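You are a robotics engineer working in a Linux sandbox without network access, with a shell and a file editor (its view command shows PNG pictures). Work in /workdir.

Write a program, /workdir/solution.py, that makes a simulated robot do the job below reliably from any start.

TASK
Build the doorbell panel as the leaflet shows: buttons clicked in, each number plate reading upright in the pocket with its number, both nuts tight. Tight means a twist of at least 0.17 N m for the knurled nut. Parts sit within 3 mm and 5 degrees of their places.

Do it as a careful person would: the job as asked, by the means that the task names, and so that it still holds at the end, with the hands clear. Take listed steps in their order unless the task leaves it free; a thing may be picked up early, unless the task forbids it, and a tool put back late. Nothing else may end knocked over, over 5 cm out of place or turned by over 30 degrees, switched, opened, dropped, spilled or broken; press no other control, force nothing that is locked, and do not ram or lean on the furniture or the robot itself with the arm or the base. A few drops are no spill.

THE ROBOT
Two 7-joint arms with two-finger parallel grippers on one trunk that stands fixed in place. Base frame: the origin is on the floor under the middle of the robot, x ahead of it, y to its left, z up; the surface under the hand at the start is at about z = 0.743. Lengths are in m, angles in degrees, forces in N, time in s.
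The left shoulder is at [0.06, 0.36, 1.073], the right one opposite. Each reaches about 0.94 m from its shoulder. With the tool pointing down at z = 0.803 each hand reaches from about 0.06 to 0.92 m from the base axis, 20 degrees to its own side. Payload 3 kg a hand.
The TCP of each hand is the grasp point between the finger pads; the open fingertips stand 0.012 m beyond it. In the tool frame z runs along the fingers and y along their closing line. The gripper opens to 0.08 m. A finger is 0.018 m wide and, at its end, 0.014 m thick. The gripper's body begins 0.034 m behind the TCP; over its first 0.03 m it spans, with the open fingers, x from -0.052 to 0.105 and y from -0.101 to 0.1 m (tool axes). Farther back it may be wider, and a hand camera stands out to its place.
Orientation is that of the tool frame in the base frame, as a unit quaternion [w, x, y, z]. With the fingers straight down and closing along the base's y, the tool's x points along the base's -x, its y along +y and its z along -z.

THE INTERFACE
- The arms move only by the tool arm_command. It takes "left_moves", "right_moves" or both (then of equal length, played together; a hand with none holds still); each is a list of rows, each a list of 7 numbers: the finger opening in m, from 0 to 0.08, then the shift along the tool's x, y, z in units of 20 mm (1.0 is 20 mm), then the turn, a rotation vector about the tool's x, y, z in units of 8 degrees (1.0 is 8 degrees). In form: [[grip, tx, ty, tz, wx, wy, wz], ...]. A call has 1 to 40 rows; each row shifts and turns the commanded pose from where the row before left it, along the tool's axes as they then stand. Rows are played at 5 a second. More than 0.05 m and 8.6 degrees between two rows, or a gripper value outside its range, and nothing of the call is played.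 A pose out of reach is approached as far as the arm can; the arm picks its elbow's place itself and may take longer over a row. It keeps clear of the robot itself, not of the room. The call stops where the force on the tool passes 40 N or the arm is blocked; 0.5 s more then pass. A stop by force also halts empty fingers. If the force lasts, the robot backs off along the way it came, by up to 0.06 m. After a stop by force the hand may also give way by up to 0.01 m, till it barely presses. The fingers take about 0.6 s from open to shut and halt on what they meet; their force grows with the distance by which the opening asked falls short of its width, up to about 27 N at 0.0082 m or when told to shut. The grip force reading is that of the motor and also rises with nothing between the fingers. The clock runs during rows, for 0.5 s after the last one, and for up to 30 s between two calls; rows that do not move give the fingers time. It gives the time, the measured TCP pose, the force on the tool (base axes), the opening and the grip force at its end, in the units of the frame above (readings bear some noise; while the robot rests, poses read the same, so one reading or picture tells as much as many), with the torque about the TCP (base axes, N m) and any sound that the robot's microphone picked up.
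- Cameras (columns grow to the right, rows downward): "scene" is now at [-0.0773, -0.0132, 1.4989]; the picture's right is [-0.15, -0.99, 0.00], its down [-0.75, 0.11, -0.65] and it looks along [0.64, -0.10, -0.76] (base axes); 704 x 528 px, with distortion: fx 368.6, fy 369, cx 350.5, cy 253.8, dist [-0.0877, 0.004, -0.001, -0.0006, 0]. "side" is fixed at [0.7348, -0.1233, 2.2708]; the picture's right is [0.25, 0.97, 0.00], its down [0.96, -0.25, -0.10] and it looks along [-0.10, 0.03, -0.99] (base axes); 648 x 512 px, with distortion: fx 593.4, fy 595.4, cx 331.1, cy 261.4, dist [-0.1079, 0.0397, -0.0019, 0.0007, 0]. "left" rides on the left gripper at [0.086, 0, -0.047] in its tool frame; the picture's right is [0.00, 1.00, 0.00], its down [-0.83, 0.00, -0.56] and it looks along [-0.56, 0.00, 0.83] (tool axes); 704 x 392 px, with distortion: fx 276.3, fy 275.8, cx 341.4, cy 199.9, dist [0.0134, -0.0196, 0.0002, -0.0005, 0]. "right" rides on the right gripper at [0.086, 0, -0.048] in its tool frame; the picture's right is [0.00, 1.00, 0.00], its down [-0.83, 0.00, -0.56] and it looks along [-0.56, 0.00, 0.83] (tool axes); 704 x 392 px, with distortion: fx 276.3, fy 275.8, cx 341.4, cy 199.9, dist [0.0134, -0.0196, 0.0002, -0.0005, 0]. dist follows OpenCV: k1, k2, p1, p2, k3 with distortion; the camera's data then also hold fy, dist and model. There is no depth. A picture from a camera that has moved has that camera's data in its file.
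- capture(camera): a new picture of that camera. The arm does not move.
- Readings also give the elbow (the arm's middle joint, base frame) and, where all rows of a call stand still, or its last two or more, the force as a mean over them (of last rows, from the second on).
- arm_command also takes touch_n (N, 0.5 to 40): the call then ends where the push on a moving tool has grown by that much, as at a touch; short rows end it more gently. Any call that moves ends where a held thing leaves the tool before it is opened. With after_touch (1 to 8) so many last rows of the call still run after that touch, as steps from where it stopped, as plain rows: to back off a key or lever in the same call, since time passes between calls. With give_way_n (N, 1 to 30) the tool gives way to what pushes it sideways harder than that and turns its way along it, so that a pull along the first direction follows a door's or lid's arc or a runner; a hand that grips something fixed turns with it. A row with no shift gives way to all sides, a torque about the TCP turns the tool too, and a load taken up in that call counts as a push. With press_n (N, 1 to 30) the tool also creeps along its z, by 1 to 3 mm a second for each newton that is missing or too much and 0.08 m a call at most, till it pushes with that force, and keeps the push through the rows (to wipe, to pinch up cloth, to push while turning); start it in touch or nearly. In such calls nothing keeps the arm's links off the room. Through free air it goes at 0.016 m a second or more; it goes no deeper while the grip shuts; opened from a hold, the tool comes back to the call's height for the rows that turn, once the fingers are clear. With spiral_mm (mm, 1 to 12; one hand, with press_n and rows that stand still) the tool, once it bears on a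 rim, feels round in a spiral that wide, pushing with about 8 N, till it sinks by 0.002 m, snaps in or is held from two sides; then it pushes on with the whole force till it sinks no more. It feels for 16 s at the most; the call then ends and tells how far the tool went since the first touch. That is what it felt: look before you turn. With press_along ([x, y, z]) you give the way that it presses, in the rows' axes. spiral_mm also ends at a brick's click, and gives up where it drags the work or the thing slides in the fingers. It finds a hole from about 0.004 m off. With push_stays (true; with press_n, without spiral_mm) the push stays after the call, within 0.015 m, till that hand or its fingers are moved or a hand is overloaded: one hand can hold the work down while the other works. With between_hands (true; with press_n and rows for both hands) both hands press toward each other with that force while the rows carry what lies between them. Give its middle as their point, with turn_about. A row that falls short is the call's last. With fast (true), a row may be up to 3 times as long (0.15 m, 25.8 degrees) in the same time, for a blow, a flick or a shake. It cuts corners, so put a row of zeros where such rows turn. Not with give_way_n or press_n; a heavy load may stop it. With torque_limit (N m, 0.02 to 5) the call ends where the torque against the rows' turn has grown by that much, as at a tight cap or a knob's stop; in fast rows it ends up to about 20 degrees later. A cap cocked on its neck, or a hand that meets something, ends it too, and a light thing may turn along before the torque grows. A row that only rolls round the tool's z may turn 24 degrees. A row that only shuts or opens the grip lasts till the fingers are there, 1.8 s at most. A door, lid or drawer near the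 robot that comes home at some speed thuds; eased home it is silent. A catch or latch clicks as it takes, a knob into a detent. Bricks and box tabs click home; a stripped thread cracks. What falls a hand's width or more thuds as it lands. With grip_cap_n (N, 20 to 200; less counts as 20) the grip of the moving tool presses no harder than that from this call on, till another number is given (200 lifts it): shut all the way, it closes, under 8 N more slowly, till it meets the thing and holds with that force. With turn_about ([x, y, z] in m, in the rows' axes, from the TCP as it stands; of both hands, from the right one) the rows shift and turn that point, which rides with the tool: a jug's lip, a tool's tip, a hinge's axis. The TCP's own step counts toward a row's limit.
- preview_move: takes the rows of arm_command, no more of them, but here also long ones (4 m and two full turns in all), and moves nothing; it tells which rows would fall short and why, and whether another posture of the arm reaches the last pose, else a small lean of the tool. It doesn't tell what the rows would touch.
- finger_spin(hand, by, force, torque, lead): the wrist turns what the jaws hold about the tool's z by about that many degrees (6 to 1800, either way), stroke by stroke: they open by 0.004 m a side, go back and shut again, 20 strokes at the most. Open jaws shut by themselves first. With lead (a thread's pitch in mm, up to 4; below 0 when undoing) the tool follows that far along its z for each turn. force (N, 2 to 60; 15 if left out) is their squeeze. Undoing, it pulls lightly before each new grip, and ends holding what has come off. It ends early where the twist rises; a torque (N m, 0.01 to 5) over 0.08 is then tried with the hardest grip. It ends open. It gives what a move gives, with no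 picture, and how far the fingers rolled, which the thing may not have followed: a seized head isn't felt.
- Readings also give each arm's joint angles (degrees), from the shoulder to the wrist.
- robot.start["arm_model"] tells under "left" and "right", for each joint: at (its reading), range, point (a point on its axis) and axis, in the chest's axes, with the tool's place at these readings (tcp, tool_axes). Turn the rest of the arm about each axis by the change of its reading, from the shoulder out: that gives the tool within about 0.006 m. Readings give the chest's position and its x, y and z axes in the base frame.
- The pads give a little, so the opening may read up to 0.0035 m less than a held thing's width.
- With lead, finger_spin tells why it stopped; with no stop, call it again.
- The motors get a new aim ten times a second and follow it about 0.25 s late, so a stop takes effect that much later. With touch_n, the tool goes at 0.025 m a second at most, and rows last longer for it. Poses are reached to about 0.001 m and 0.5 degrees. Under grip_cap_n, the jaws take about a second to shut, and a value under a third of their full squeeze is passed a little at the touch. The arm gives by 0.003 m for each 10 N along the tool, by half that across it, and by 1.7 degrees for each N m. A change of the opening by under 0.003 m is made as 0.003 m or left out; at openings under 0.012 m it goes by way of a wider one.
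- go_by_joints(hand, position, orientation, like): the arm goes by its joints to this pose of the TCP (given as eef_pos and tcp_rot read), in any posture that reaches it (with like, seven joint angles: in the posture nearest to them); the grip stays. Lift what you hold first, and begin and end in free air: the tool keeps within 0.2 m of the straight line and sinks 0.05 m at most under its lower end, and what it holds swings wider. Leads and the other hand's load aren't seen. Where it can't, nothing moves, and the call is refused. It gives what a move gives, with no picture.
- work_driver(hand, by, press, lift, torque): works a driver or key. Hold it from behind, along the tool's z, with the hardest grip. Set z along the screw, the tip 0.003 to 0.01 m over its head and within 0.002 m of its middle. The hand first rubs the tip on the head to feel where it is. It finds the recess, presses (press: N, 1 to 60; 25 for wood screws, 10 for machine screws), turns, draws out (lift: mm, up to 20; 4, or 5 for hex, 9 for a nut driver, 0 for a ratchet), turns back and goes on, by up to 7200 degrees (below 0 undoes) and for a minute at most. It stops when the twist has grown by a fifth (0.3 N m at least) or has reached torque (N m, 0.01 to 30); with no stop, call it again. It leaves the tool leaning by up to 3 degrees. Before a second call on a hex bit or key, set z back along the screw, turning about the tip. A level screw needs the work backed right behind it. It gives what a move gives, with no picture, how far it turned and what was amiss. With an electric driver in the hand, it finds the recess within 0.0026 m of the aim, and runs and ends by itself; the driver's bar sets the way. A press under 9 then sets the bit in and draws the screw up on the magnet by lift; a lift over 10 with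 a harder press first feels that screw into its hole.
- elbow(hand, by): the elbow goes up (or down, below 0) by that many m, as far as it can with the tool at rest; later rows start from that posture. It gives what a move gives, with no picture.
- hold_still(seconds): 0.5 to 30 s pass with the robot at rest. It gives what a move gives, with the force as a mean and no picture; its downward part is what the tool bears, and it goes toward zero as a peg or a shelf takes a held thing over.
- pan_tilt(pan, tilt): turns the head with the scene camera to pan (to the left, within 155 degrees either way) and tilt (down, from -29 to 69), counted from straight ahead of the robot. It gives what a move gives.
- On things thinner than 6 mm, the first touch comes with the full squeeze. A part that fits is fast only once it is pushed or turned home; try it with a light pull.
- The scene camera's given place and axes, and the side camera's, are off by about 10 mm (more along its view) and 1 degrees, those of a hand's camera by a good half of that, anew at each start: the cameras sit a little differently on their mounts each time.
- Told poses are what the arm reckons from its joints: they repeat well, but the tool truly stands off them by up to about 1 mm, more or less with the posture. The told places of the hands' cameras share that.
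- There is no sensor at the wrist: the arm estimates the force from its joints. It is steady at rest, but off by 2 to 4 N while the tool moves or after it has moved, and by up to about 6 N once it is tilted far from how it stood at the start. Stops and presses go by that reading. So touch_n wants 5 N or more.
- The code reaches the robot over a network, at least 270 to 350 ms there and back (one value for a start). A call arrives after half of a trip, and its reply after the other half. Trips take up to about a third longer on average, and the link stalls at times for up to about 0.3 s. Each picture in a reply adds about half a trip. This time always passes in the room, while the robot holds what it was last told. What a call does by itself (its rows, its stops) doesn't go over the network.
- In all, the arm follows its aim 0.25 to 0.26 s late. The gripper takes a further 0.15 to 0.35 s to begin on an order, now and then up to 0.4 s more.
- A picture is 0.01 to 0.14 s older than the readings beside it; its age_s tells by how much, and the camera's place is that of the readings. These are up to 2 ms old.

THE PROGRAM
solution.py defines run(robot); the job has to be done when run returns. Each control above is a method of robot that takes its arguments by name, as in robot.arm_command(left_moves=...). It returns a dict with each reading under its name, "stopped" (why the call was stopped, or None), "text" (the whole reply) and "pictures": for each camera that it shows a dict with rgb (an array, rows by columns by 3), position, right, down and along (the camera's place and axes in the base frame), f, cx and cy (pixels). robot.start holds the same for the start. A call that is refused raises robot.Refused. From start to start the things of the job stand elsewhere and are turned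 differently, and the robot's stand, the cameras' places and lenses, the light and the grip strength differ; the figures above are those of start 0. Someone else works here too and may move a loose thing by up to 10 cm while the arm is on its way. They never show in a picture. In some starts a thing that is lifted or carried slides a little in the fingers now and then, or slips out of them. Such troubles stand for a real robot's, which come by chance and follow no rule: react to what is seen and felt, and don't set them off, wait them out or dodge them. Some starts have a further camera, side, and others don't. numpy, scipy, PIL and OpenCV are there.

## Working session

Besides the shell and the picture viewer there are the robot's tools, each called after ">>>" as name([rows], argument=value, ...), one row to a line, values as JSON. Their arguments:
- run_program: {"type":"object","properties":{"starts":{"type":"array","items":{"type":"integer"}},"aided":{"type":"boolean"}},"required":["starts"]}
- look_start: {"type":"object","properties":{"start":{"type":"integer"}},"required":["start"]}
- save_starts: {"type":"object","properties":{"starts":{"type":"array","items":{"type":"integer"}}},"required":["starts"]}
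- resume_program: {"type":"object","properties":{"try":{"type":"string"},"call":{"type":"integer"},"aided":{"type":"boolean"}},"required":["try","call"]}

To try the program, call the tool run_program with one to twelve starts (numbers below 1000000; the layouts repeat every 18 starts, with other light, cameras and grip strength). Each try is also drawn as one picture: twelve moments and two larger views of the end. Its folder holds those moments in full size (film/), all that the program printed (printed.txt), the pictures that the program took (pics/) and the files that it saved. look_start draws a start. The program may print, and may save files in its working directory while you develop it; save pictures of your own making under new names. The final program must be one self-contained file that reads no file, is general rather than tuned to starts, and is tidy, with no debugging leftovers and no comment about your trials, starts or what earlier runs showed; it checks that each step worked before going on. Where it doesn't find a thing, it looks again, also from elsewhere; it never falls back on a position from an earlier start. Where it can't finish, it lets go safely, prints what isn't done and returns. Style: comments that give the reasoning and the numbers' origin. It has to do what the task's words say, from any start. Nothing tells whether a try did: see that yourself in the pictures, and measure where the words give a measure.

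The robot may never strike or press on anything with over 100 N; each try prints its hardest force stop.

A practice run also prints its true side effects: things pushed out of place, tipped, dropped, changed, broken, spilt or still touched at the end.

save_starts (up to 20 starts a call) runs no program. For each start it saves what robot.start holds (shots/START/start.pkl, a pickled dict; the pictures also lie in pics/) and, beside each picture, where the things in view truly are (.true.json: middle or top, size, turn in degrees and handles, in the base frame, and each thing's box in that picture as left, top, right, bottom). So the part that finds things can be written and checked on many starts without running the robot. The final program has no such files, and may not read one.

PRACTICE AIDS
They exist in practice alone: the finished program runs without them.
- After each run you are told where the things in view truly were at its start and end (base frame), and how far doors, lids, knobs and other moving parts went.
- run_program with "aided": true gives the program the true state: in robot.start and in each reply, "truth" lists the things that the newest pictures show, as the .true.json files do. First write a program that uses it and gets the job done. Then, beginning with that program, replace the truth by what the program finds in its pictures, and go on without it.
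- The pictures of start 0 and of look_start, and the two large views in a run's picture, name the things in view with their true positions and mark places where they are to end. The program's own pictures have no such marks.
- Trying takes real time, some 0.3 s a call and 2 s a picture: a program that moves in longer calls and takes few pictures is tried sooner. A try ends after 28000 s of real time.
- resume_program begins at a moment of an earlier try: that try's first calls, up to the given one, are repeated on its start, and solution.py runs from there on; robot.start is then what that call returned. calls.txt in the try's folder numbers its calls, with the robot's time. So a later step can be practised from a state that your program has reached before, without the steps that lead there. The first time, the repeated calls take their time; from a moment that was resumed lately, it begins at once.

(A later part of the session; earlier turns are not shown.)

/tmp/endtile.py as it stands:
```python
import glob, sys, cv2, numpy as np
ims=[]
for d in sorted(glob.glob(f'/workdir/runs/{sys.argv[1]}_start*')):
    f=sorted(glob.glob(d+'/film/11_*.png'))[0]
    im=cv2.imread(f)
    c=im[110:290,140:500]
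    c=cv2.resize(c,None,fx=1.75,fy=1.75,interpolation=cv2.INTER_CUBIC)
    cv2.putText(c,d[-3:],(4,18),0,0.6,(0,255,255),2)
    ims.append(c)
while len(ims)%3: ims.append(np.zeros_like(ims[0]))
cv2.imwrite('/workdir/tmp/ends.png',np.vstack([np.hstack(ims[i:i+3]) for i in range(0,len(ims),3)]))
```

View /workdir/tmp/ends_h0.png

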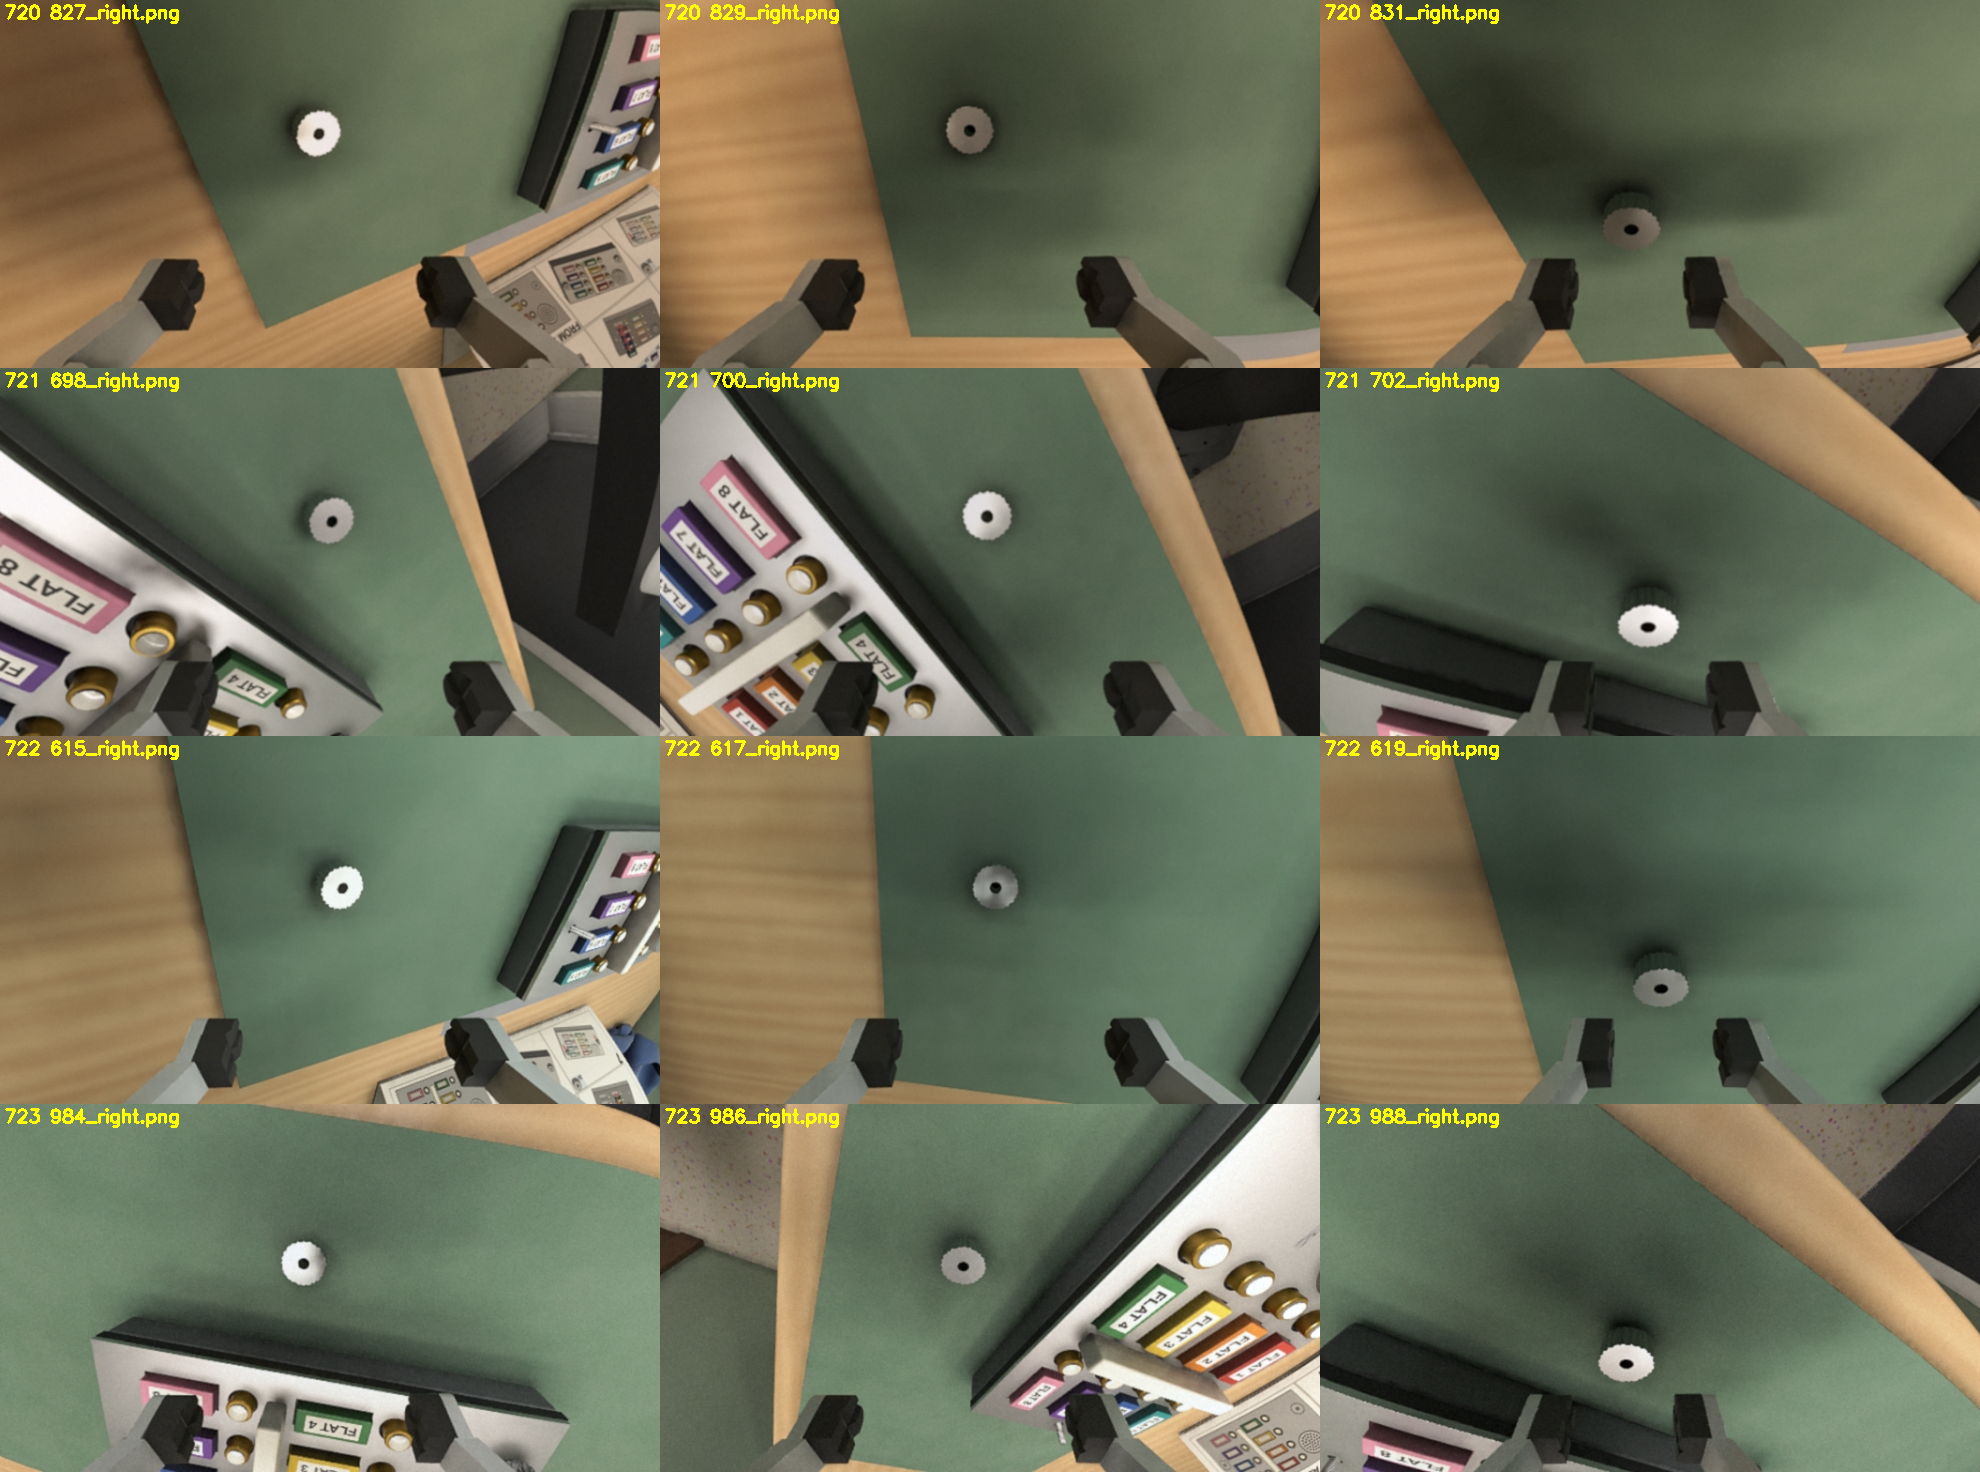

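View /workdir/tmp/ends_h1.png

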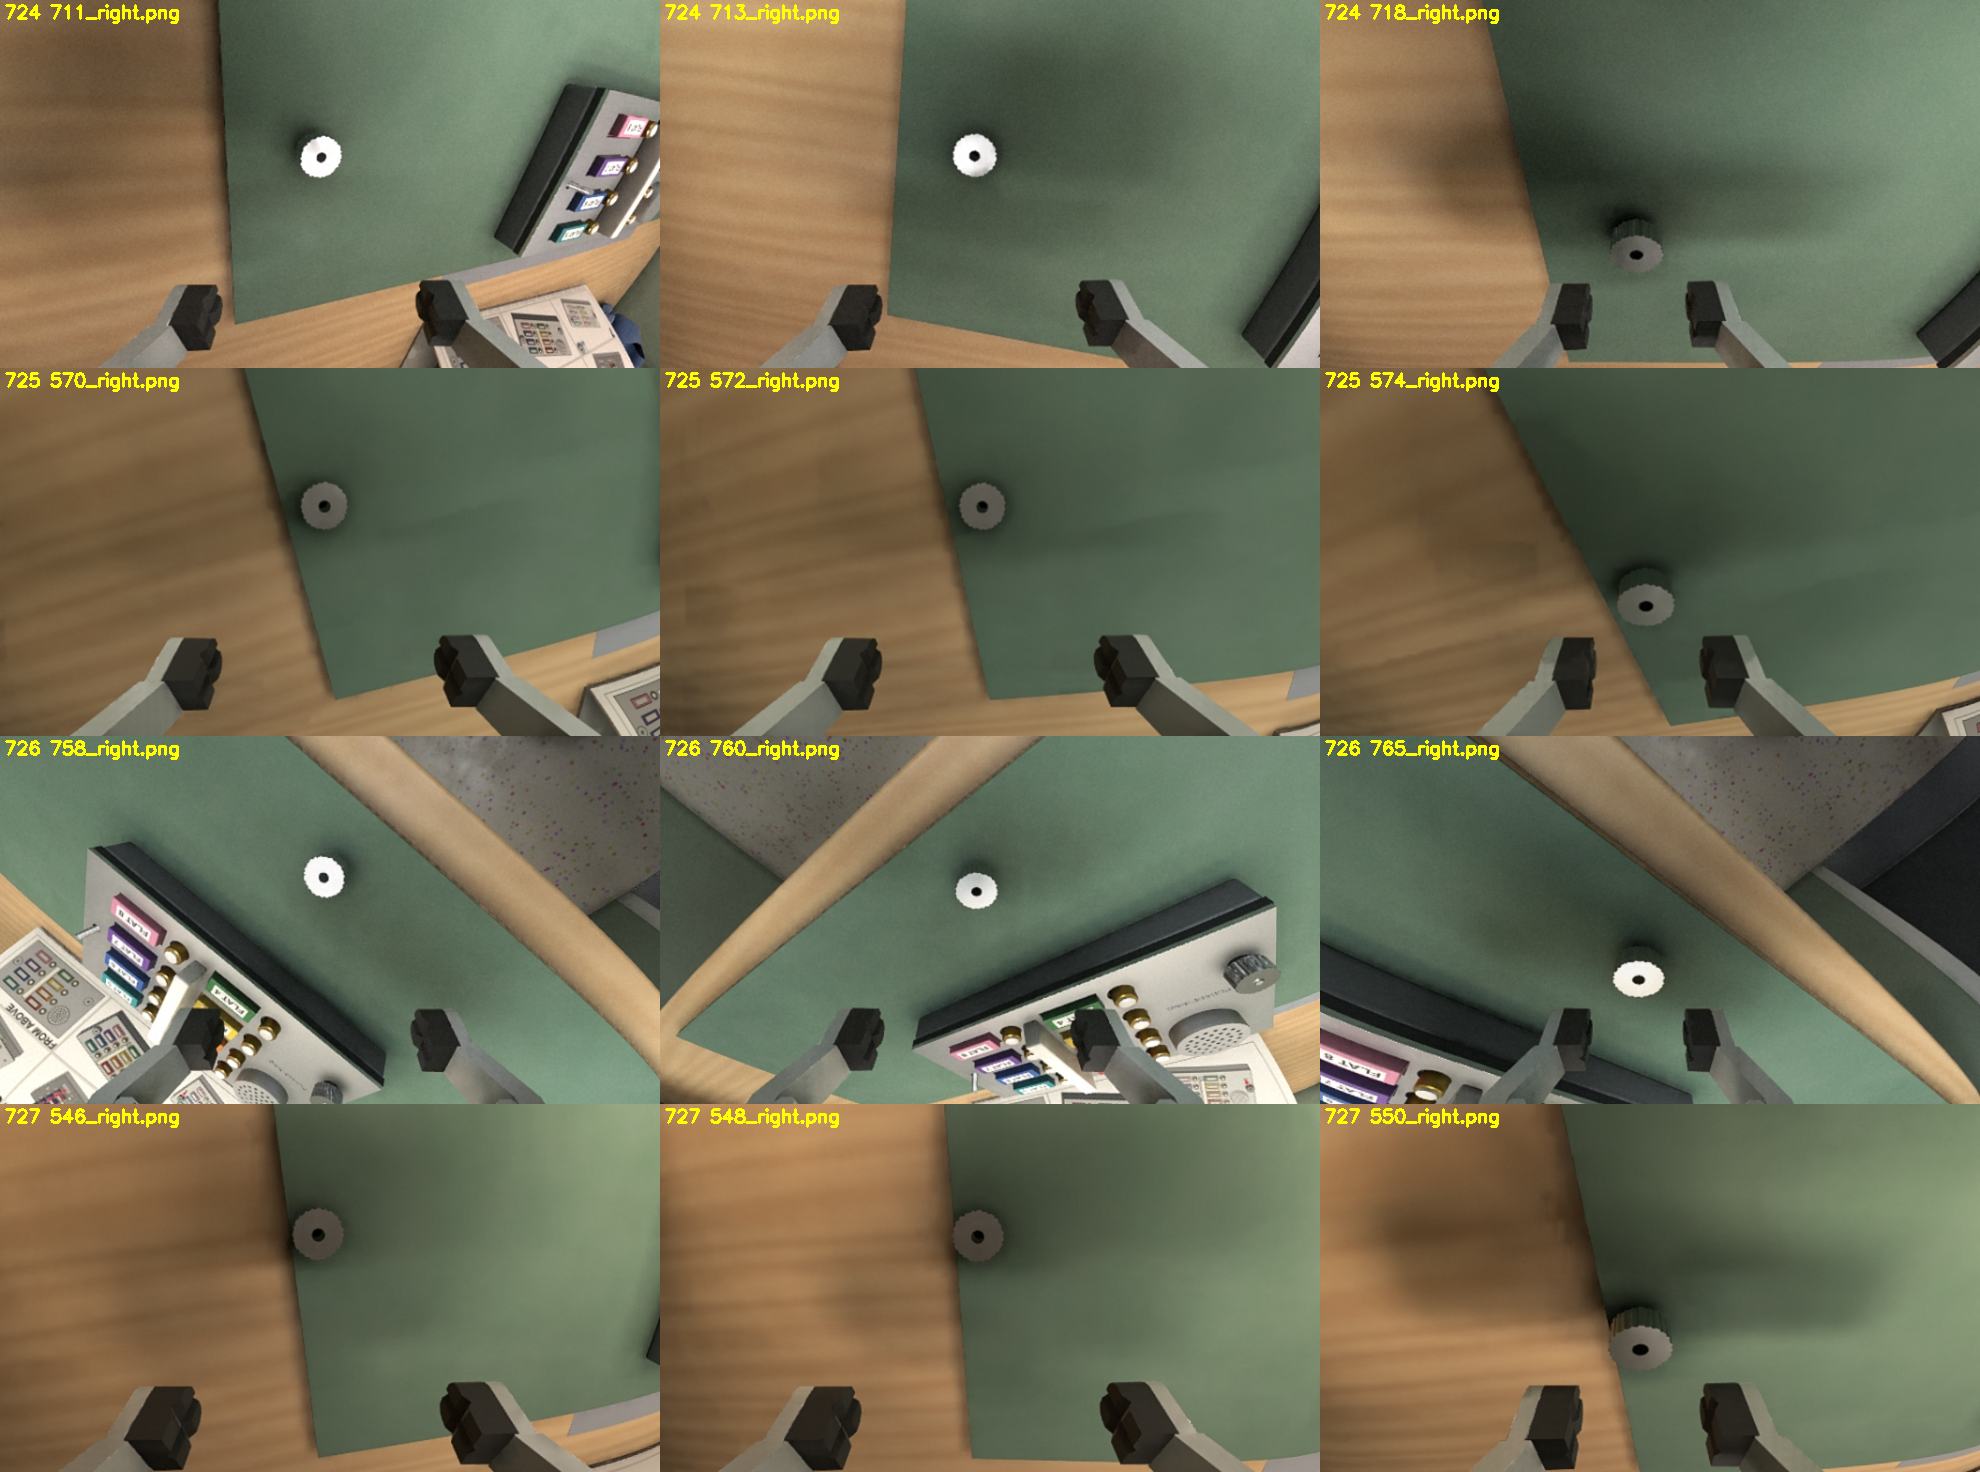

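View /workdir/tmp/ends_h2.png

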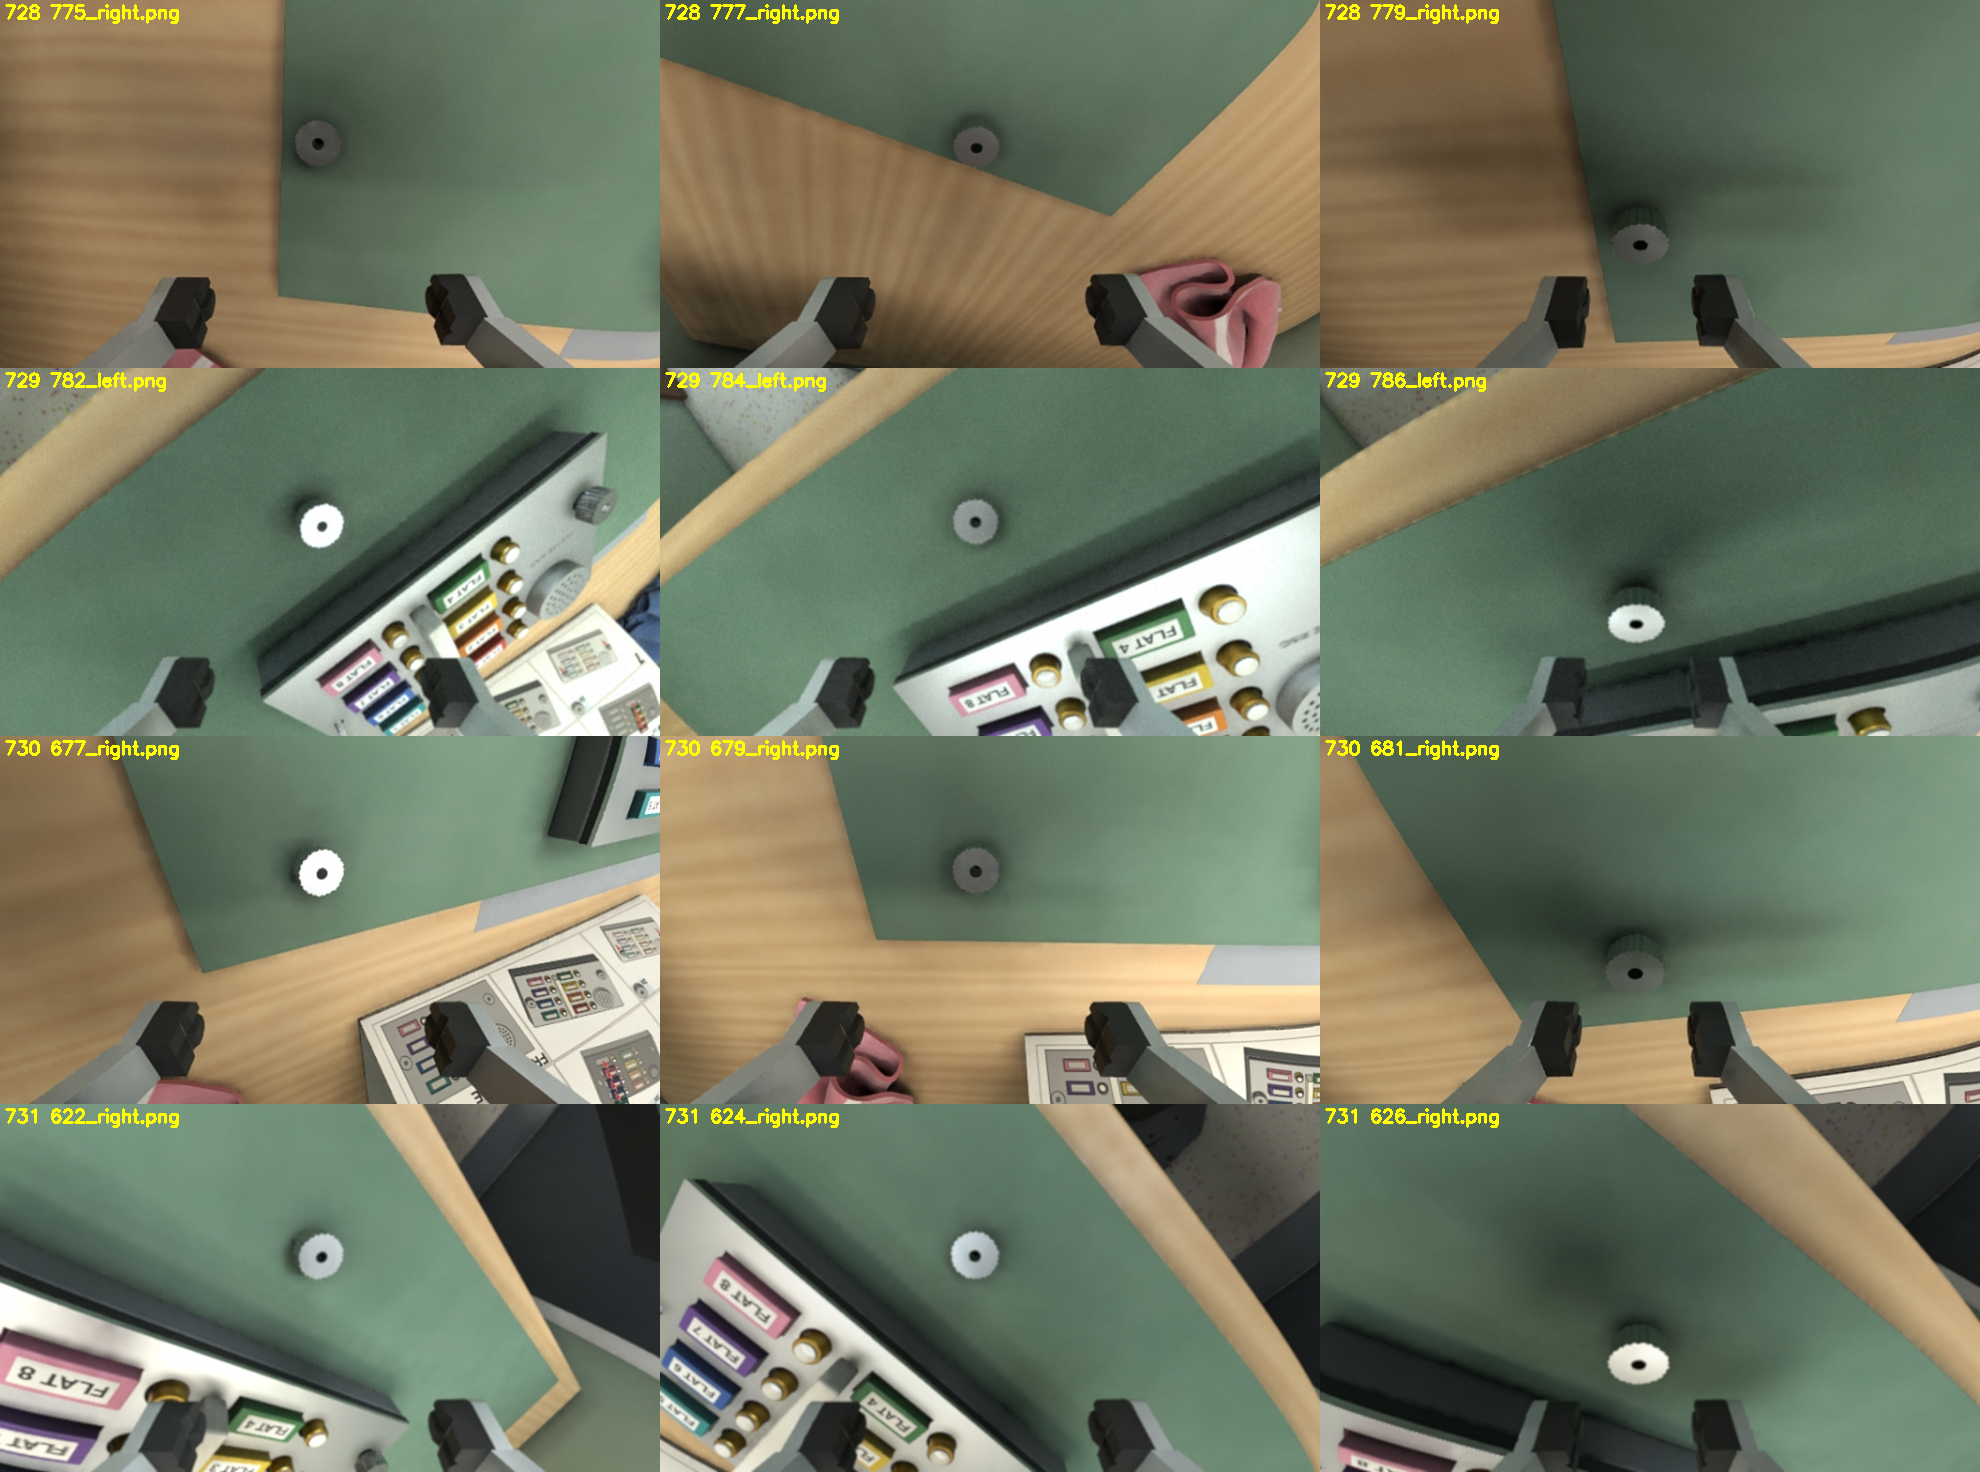

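```bash
cd /workdir && python3 -c "
import cv2, numpy as np
r=[]
for s in (724,725,729):
    im=cv2.imread(f'runs/046_start{s}/film.png')[600:]
    im=cv2.resize(im,None,fx=1.5,fy=1.5,interpolation=cv2.INTER_CUBIC)
    cv2.putText(im,str(s),(4,24),0,0.8,(0,255,255),2); r.append(im)
cv2.imwrite('tmp/ends_big.png',np.vstack(r))
"
```

```text
(no output)
```

View /workdir/tmp/ends_big.png

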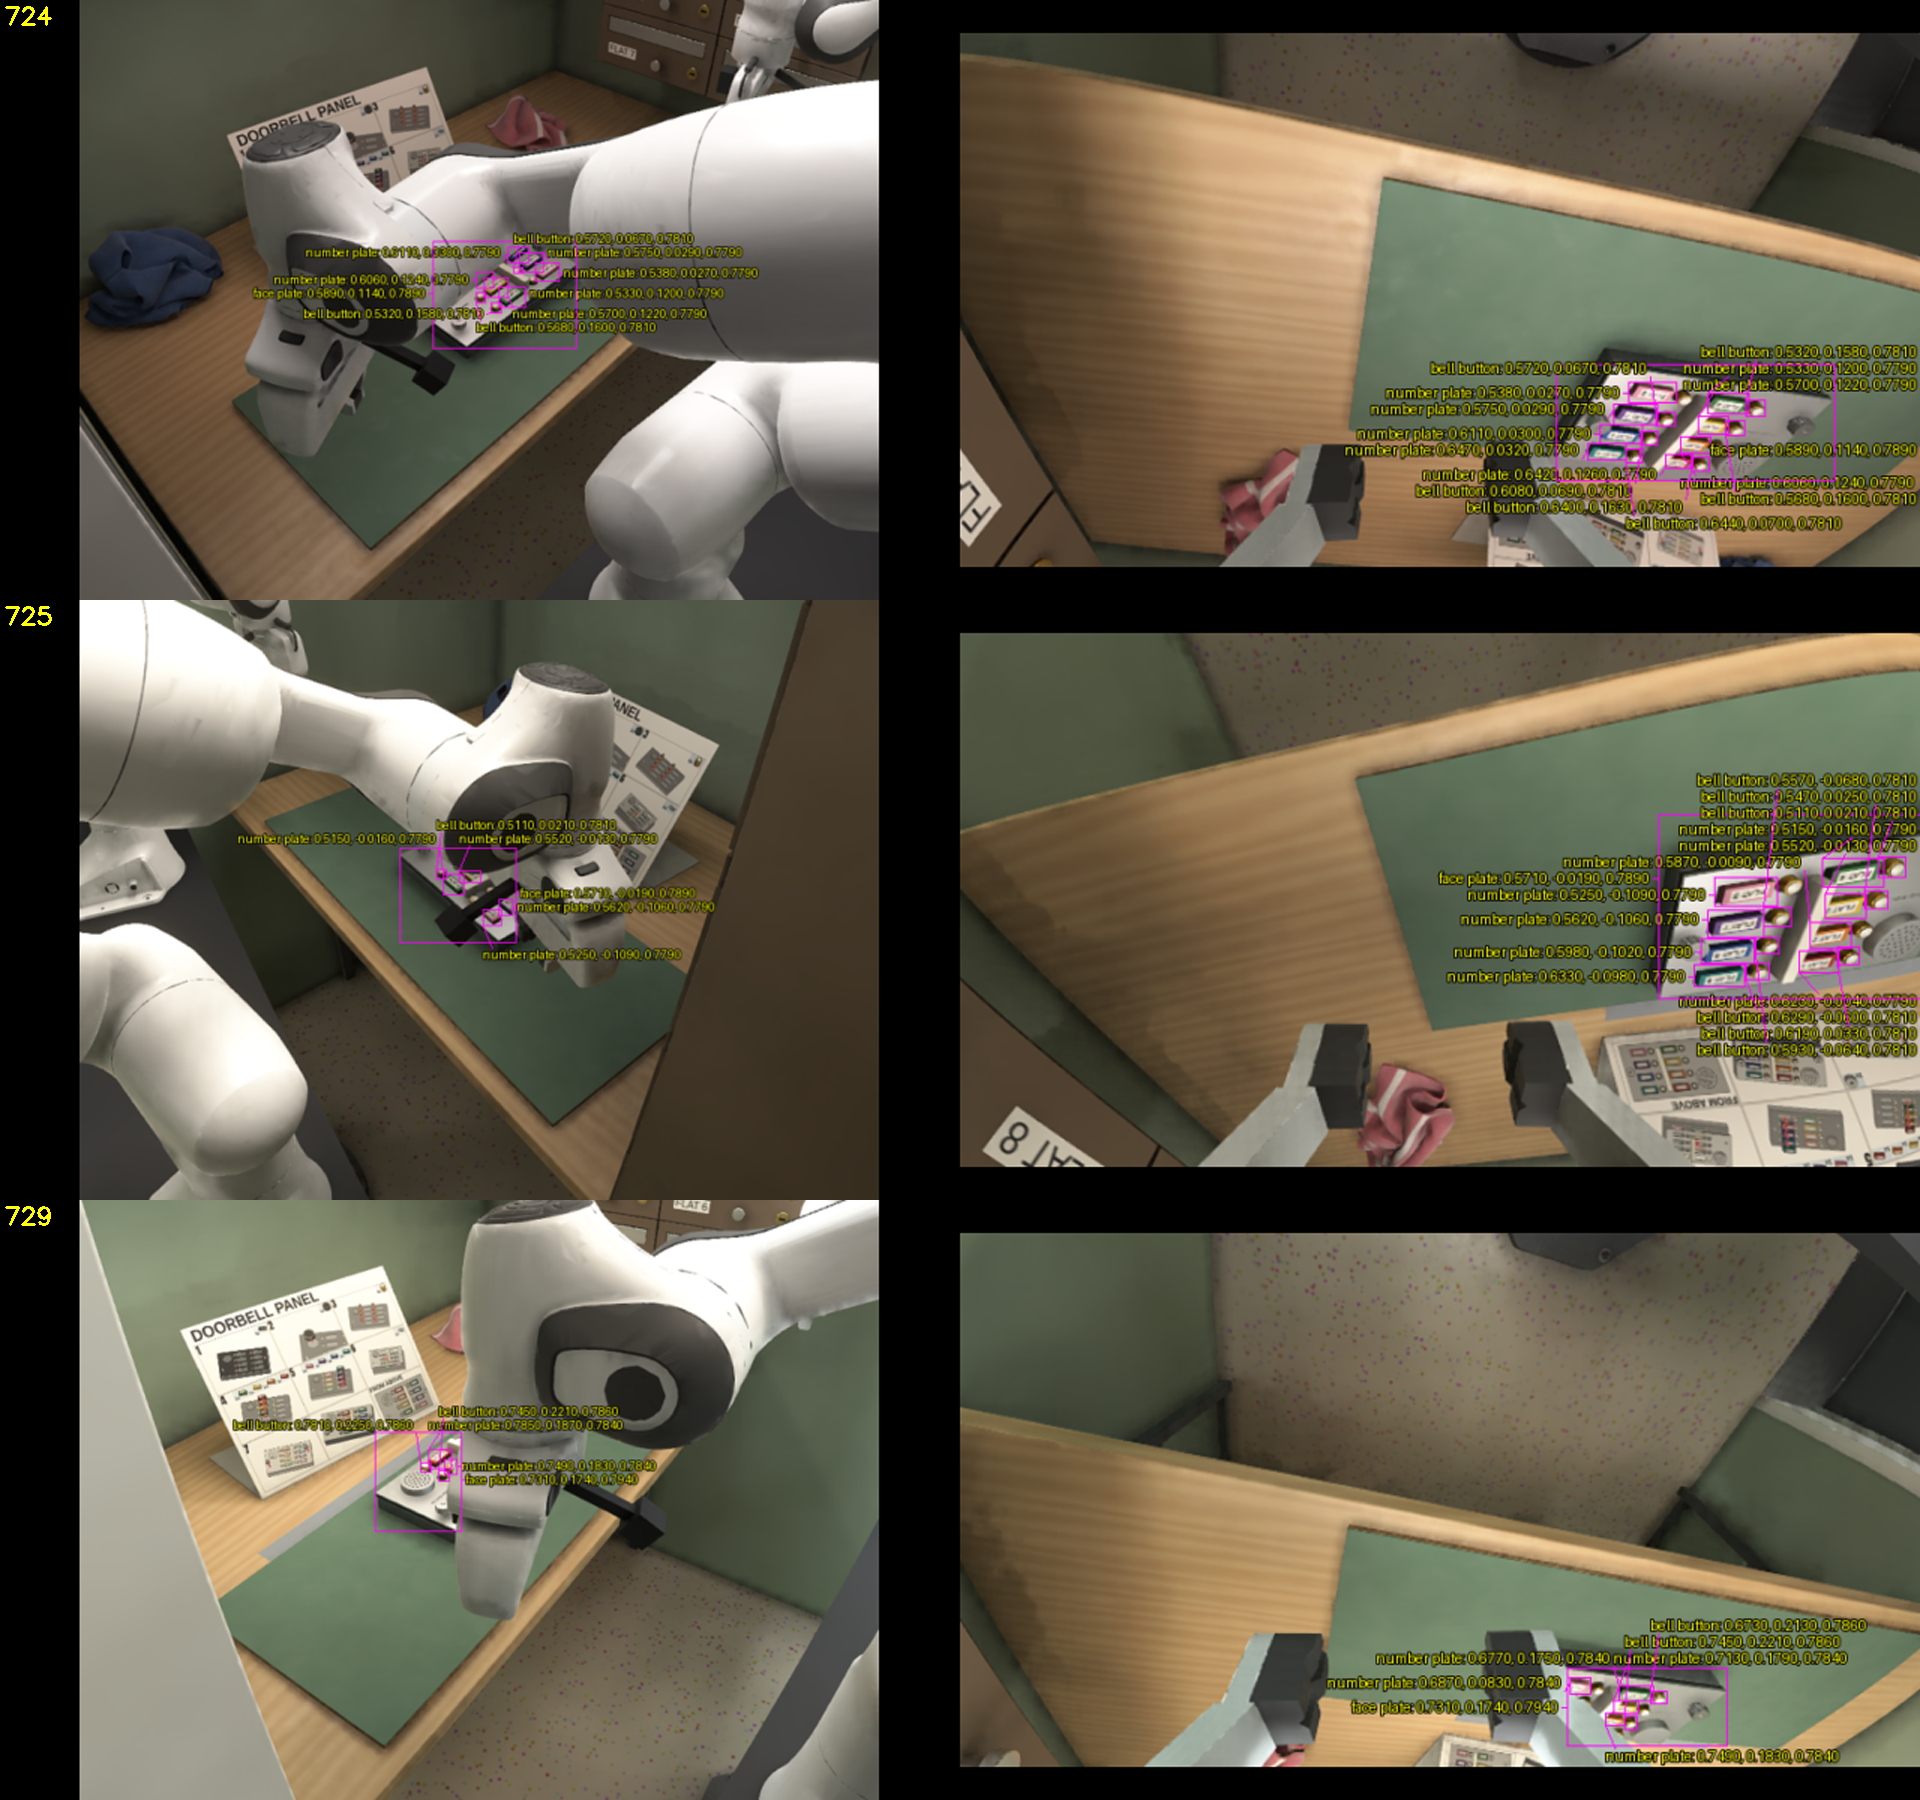

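>>> run_program(starts=[732,733,734,735,736,737])

```text
start 732: the program ran to its end; ended at 1503 s after 610 calls; force stops 0; side effects: none; picture: runs/047_start732/film.png
truly, at the start (base frame, m): round speaker middle [0.396, -0.16, 0.751], turned 60.0 degrees; number plate middle [0.552, -0.428, 0.742], turned -142.0 degrees; number plate middle [0.619, -0.363, 0.751], turned -76.0 degrees; number plate middle [0.68, -0.256, 0.751], turned 76.0 degrees; number plate middle [0.601, -0.269, 0.751], turned -148.0 degrees; number plate middle [0.557, -0.16, 0.751], turned -175.0 degrees; number plate middle [0.711, -0.172, 0.751], turned -120.0 degrees; number plate middle [0.444, -0.355, 0.751], turned -150.0 degrees; number plate middle [0.49, -0.239, 0.751], turned -165.0 degrees; face plate middle [0.499, 0.342, 0.755], turned -92.0 degrees; bell button middle [0.732, 0.477, 0.752], turned -113.0 degrees; bell button middle [0.655, 0.364, 0.752], turned -126.0 degrees; bell button middle [0.666, 0.315, 0.752], turned -61.0 degrees; bell button middle [0.711, 0.246, 0.752], turned 96.0 degrees; bell button middle [0.692, 0.419, 0.752], turned -92.0 degrees; bell button middle [0.649, 0.414, 0.752], turned 163.0 degrees
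truly, at the end (base frame, m): round speaker middle [0.634, 0.117, 0.775], turned 75.0 degrees; number plate middle [0.649, 0.037, 0.775], turned -92.0 degrees; number plate middle [0.613, 0.038, 0.775], turned -92.0 degrees; number plate middle [0.577, 0.039, 0.775], turned -92.0 degrees; number plate middle [0.541, 0.04, 0.775], turned -92.0 degrees; number plate middle [0.647, -0.056, 0.775], turned -92.0 degrees; number plate middle [0.611, -0.055, 0.775], turned -92.0 degrees; number plate middle [0.575, -0.054, 0.775], turned -92.0 degrees; number plate middle [0.539, -0.053, 0.775], turned -92.0 degrees; face plate middle [0.596, 0.029, 0.785], turned -92.0 degrees; bell button middle [0.576, -0.016, 0.776], turned -161.0 degrees; bell button middle [0.578, 0.077, 0.776], turned -152.0 degrees; bell button middle [0.614, 0.076, 0.776], turned -8.0 degrees; bell button middle [0.65, 0.075, 0.776], turned 56.0 degrees; bell button middle [0.612, -0.017, 0.776], turned -129.0 degrees; bell button middle [0.542, 0.078, 0.776], turned 131.0 degrees
Trying again: the button slipped out of the fingers.

start 733: the program ran to its end; ended at 1879 s after 753 calls; force stops 1, the hardest at 40 N; side effects: none; picture: runs/047_start733/film.png
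truly, at the start (base frame, m): round speaker middle [0.265, -0.582, 0.75], turned 74.0 degrees; number plate middle [0.248, -0.892, 0.745], turned 162.0 degrees; number plate middle [0.316, -0.687, 0.75], turned 144.0 degrees; number plate middle [0.422, -0.827, 0.75], turned 84.0 degrees; number plate middle [0.19, -0.657, 0.75], turned 64.0 degrees; number plate middle [0.355, -0.756, 0.75], turned 104.0 degrees; number plate middle [0.174, -0.809, 0.747], turned 7.0 degrees; number plate middle [0.254, -0.738, 0.75], turned 108.0 degrees; number plate middle [0.301, -0.927, 0.747], turned -97.0 degrees; face plate middle [0.645, -0.254, 0.754], turned -133.0 degrees; bell button middle [0.787, -0.273, 0.751], turned -64.0 degrees; bell button middle [0.837, -0.217, 0.741], turned -43.0 degrees; bell button middle [0.783, -0.429, 0.751], turned 154.0 degrees; bell button middle [0.734, -0.377, 0.751], turned 20.0 degrees; bell button middle [0.837, -0.382, 0.751], turned -171.0 degrees; bell button middle [0.787, -0.322, 0.751], turned 131.0 degrees
truly, at the end (base frame, m): round speaker middle [0.598, -0.51, 0.774], turned 148.0 degrees; number plate middle [0.557, -0.582, 0.774], turned -133.0 degrees; number plate middle [0.531, -0.557, 0.774], turned -133.0 degrees; number plate middle [0.505, -0.532, 0.774], turned -133.0 degrees; number plate middle [0.478, -0.507, 0.774], turned -133.0 degrees; number plate middle [0.495, -0.649, 0.774], turned -133.0 degrees; number plate middle [0.468, -0.625, 0.774], turned -133.0 degrees; number plate middle [0.442, -0.601, 0.774], turned -133.0 degrees; number plate middle [0.415, -0.576, 0.774], turned -133.0 degrees; face plate middle [0.513, -0.551, 0.784], turned -133.0 degrees; bell button middle [0.494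, -0.597, 0.775], turned -103.0 degrees; bell button middle [0.441, -0.548, 0.775], turned 36.0 degrees; bell button middle [0.504, -0.48, 0.775], turned 177.0 degrees; bell button middle [0.53, -0.505, 0.775], turned 15.0 degrees; bell button middle [0.467, -0.573, 0.775], turned -171.0 degrees; bell button middle [0.52, -0.622, 0.775], turned 95.0 degrees
Trying again: the plate 1 has been moved.
Trying again: the plate 1 isn't seen where it was.
Trying again: the plate 5 slipped out of the fingers.
Trying again: the nut slipped out of the fingers.

start 734: the program ran to its end; ended at 1820 s after 700 calls; force stops 1, the hardest at 40 N; side effects: none; picture: runs/047_start734/film.png
truly, at the start (base frame, m): round speaker middle [0.464, -0.102, 0.747], turned -83.0 degrees; number plate middle [0.676, -0.156, 0.747], turned 147.0 degrees; number plate middle [0.665, -0.039, 0.747], turned 144.0 degrees; number plate middle [0.683, -0.311, 0.738], turned -121.0 degrees; number plate middle [0.53, -0.133, 0.747], turned 177.0 degrees; number plate middle [0.745, -0.23, 0.747], turned 108.0 degrees; number plate middle [0.575, -0.269, 0.747], turned 61.0 degrees; number plate middle [0.601, -0.066, 0.747], turned -57.0 degrees; number plate middle [0.75, -0.141, 0.747], turned 173.0 degrees; face plate middle [0.456, 0.438, 0.751], turned -83.0 degrees; bell button middle [0.597, 0.563, 0.749], turned 85.0 degrees; bell button middle [0.645, 0.486, 0.749], turned -175.0 degrees; bell button middle [0.802, 0.483, 0.74], turned -71.0 degrees; bell button middle [0.615, 0.446, 0.749], turned -177.0 degrees; bell button middle [0.569, 0.614, 0.738], turned 8.0 degrees; bell button middle [0.576, 0.52, 0.749], turned 18.0 degrees
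truly, at the end (base frame, m): round speaker middle [0.62, 0.236, 0.771], turned -88.0 degrees; number plate middle [0.648, 0.159, 0.771], turned -83.0 degrees; number plate middle [0.612, 0.155, 0.771], turned -83.0 degrees; number plate middle [0.576, 0.151, 0.771], turned -83.0 degrees; number plate middle [0.54, 0.147, 0.771], turned -83.0 degrees; number plate middle [0.658, 0.067, 0.771], turned -83.0 degrees; number plate middle [0.623, 0.063, 0.771], turned -83.0 degrees; number plate middle [0.587, 0.058, 0.771], turned -83.0 degrees; number plate middle [0.55, 0.054, 0.771], turned -83.0 degrees; face plate middle [0.595, 0.145, 0.781], turned -83.0 degrees; bell button middle [0.654, 0.105, 0.773], turned 33.0 degrees; bell button middle [0.571, 0.189, 0.773], turned 147.0 degrees; bell button middle [0.618, 0.101, 0.773], turned 121.0 degrees; bell button middle [0.607, 0.193, 0.773], turned -135.0 degrees; bell button middle [0.582, 0.096, 0.773], turned 154.0 degrees; bell button middle [0.535, 0.184, 0.773], turned -15.0 degrees
Trying again: the button slipped out of the fingers.

start 735: the program ran to its end; ended at 1718 s after 681 calls; force stops 0; side effects: none; picture: runs/047_start735/film.png
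truly, at the start (base frame, m): round speaker middle [0.774, -0.234, 0.748], turned -137.0 degrees; number plate middle [0.689, -0.366, 0.739], turned -152.0 degrees; number plate middle [0.676, -0.127, 0.748], turned 93.0 degrees; number plate middle [0.822, -0.374, 0.739], turned -9.0 degrees; number plate middle [0.756, -0.107, 0.748], turned -120.0 degrees; number plate middle [0.605, -0.286, 0.748], turned -68.0 degrees; number plate middle [0.855, -0.242, 0.748], turned -39.0 degrees; number plate middle [0.607, -0.215, 0.748], turned -112.0 degrees; number plate middle [0.815, -0.147, 0.748], turned -112.0 degrees; face plate middle [0.63, 0.396, 0.752], turned -90.0 degrees; bell button middle [0.812, 0.41, 0.75], turned 52.0 degrees; bell button middle [0.782, 0.451, 0.75], turned 47.0 degrees; bell button middle [0.81, 0.361, 0.75], turned 134.0 degrees; bell button middle [0.741, 0.303, 0.75], turned 160.0 degrees; bell button middle [0.855, 0.446, 0.75], turned -66.0 degrees; bell button middle [0.742, 0.519, 0.75], turned 65.0 degrees
truly, at the end (base frame, m): round speaker middle [0.772, 0.177, 0.772], turned -81.0 degrees; number plate middle [0.791, 0.097, 0.772], turned -90.0 degrees; number plate middle [0.755, 0.097, 0.772], turned -90.0 degrees; number plate middle [0.718, 0.096, 0.772], turned -89.0 degrees; number plate middle [0.683, 0.097, 0.772], turned -90.0 degrees; number plate middle [0.792, 0.004, 0.772], turned -90.0 degrees; number plate middle [0.756, 0.004, 0.772], turned -90.0 degrees; number plate middle [0.72, 0.004, 0.772], turned -89.0 degrees; number plate middle [0.683, 0.004, 0.772], turned -90.0 degrees; face plate middle [0.738, 0.089, 0.782], turned -90.0 degrees; bell button middle [0.682, 0.134, 0.774], turned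 32.0 degrees; bell button middle [0.755, 0.042, 0.774], turned 9.0 degrees; bell button middle [0.718, 0.135, 0.774], turned 127.0 degrees; bell button middle [0.79, 0.135, 0.774], turned 74.0 degrees; bell button middle [0.719, 0.042, 0.774], turned -86.0 degrees; bell button middle [0.683, 0.041, 0.774], turned 30.0 degrees
Trying again: the plate 3 has been moved.
Trying again: the plate 3 isn't seen where it was.

start 736: the program ran to its end; ended at 1985 s after 776 calls; force stops 0; side effects: none; picture: runs/047_start736/film.png
truly, at the start (base frame, m): round speaker middle [0.531, -0.142, 0.75], turned -85.0 degrees; number plate middle [0.772, -0.308, 0.748], turned -99.0 degrees; number plate middle [0.647, -0.103, 0.75], turned 103.0 degrees; number plate middle [0.598, -0.298, 0.75], turned 24.0 degrees; number plate middle [0.601, -0.193, 0.75], turned 83.0 degrees; number plate middle [0.677, -0.178, 0.75], turned 125.0 degrees; number plate middle [0.73, -0.244, 0.75], turned 90.0 degrees; number plate middle [0.68, -0.315, 0.748], turned -129.0 degrees; number plate middle [0.8, -0.124, 0.75], turned -23.0 degrees; face plate middle [0.541, 0.398, 0.754], turned -85.0 degrees; bell button middle [0.648, 0.544, 0.751], turned 76.0 degrees; bell button middle [0.762, 0.487, 0.751], turned 39.0 degrees; bell button middle [0.717, 0.615, 0.742], turned 46.0 degrees; bell button middle [0.754, 0.58, 0.74], turned 2.0 degrees; bell button middle [0.706, 0.479, 0.751], turned 20.0 degrees; bell button middle [0.637, 0.472, 0.751], turned -101.0 degrees
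truly, at the end (base frame, m): round speaker middle [0.701, 0.192, 0.774], turned -101.0 degrees; number plate middle [0.726, 0.113, 0.774], turned -85.0 degrees; number plate middle [0.69, 0.11, 0.774], turned -85.0 degrees; number plate middle [0.654, 0.107, 0.774], turned -85.0 degrees; number plate middle [0.618, 0.104, 0.774], turned -85.0 degrees; number plate middle [0.734, 0.021, 0.774], turned -85.0 degrees; number plate middle [0.698, 0.017, 0.774], turned -85.0 degrees; number plate middle [0.662, 0.014, 0.774], turned -85.0 degrees; number plate middle [0.626, 0.011, 0.774], turned -85.0 degrees; face plate middle [0.674, 0.1, 0.784], turned -85.0 degrees; bell button middle [0.73, 0.058, 0.775], turned 35.0 degrees; bell button middle [0.615, 0.141, 0.775], turned -3.0 degrees; bell button middle [0.623, 0.049, 0.775], turned -46.0 degrees; bell button middle [0.659, 0.052, 0.775], turned -146.0 degrees; bell button middle [0.65, 0.144, 0.775], turned -20.0 degrees; bell button middle [0.722, 0.151, 0.775], turned -145.0 degrees
Trying again: the button slipped out of the fingers.
Trying again: the nut slipped out of the fingers.

start 737: the program ran to its end; ended at 1377 s after 568 calls; force stops 0; side effects: none; picture: runs/047_start737/film.png
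truly, at the start (base frame, m): round speaker middle [0.575, -0.484, 0.742], turned -30.0 degrees; number plate middle [0.462, -0.386, 0.751], turned 97.0 degrees; number plate middle [0.703, -0.421, 0.75], turned -66.0 degrees; number plate middle [0.717, -0.337, 0.751], turned 132.0 degrees; number plate middle [0.54, -0.214, 0.751], turned 123.0 degrees; number plate middle [0.641, -0.335, 0.751], turned 18.0 degrees; number plate middle [0.723, -0.22, 0.751], turned -145.0 degrees; number plate middle [0.478, -0.285, 0.751], turned 102.0 degrees; number plate middle [0.629, -0.208, 0.751], turned 61.0 degrees; face plate middle [0.483, 0.29, 0.755], turned -87.0 degrees; bell button middle [0.635, 0.382, 0.753], turned 34.0 degrees; bell button middle [0.686, 0.428, 0.753], turned 2.0 degrees; bell button middle [0.704, 0.308, 0.753], turned 97.0 degrees; bell button middle [0.674, 0.479, 0.744], turned 57.0 degrees; bell button middle [0.654, 0.439, 0.753], turned -157.0 degrees; bell button middle [0.593, 0.386, 0.753], turned -33.0 degrees
truly, at the end (base frame, m): round speaker middle [0.636, 0.079, 0.775], turned 23.0 degrees; number plate middle [0.658, -0.001, 0.775], turned -87.0 degrees; number plate middle [0.622, -0.002, 0.775], turned -87.0 degrees; number plate middle [0.586, -0.005, 0.775], turned -87.0 degrees; number plate middle [0.549, -0.006, 0.775], turned -87.0 degrees; number plate middle [0.662, -0.094, 0.775], turned -87.0 degrees; number plate middle [0.626, -0.096, 0.775], turned -87.0 degrees; number plate middle [0.59, -0.097, 0.775], turned -87.0 degrees; number plate middle [0.554, -0.099, 0.775], turned -87.0 degrees; face plate middle [0.604, -0.012, 0.785], turned -87.0 degrees; bell button middle [0.66, -0.056, 0.777],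 turned -13.0 degrees; bell button middle [0.588, -0.059, 0.777], turned -44.0 degrees; bell button middle [0.583, 0.033, 0.777], turned 71.0 degrees; bell button middle [0.552, -0.061, 0.777], turned 3.0 degrees; bell button middle [0.624, -0.058, 0.777], turned 147.0 degrees; bell button middle [0.548, 0.032, 0.777], turned -56.0 degrees
```

```bash
cd /workdir && python3 /tmp/endtile.py 047 && python3 -c "
import cv2, numpy as np
r=[]
for s in range(732,738):
    im=cv2.imread(f'runs/047_start{s}/film.png')[600:,640:]
    im=cv2.resize(im,None,fx=1.5,fy=1.5,interpolation=cv2.INTER_CUBIC)
    cv2.putText(im,str(s),(4,24),0,0.8,(0,255,255),2); r.append(im)
cv2.imwrite('tmp/ends_big.png',np.vstack([np.hstack(r[i:i+2]) for i in (0,2,4)]))
"; md5sum solution.py runs/047_start737/solution.py runs/046_start720/solution.py; for d in runs/04[67]_start*; do echo "$d slips=$(grep -c slipped $d/printed.txt) moved=$(grep -c -E "moved|isn't seen" $d/printed.txt) other=$(grep -v -E "slipped|moved|isn't seen" $d/printed.txt | tr '\n' '|')"; done
```

```text
8ef3d1cee9df45cc52197229a8a920eb  solution.py
8ef3d1cee9df45cc52197229a8a920eb  runs/047_start737/solution.py
8ef3d1cee9df45cc52197229a8a920eb  runs/046_start720/solution.py
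runs/046_start720 slips=2 moved=2 other=
runs/046_start721 slips=1 moved=2 other=
runs/046_start722 slips=0 moved=2 other=
runs/046_start723 slips=1 moved=3 other=
runs/046_start724 slips=2 moved=2 other=
runs/046_start725 slips=0 moved=2 other=
runs/046_start726 slips=1 moved=0 other=
runs/046_start727 slips=0 moved=0 other=
runs/046_start728 slips=0 moved=2 other=
runs/046_start729 slips=0 moved=0 other=
runs/046_start730 slips=0 moved=2 other=
runs/046_start731 slips=0 moved=2 other=Trying again: the right arm finds no clear way.|
runs/047_start732 slips=1 moved=0 other=
runs/047_start733 slips=2 moved=2 other=
runs/047_start734 slips=1 moved=0 other=
runs/047_start735 slips=0 moved=2 other=
runs/047_start736 slips=2 moved=0 other=
runs/047_start737 slips=0 moved=0 other=
```

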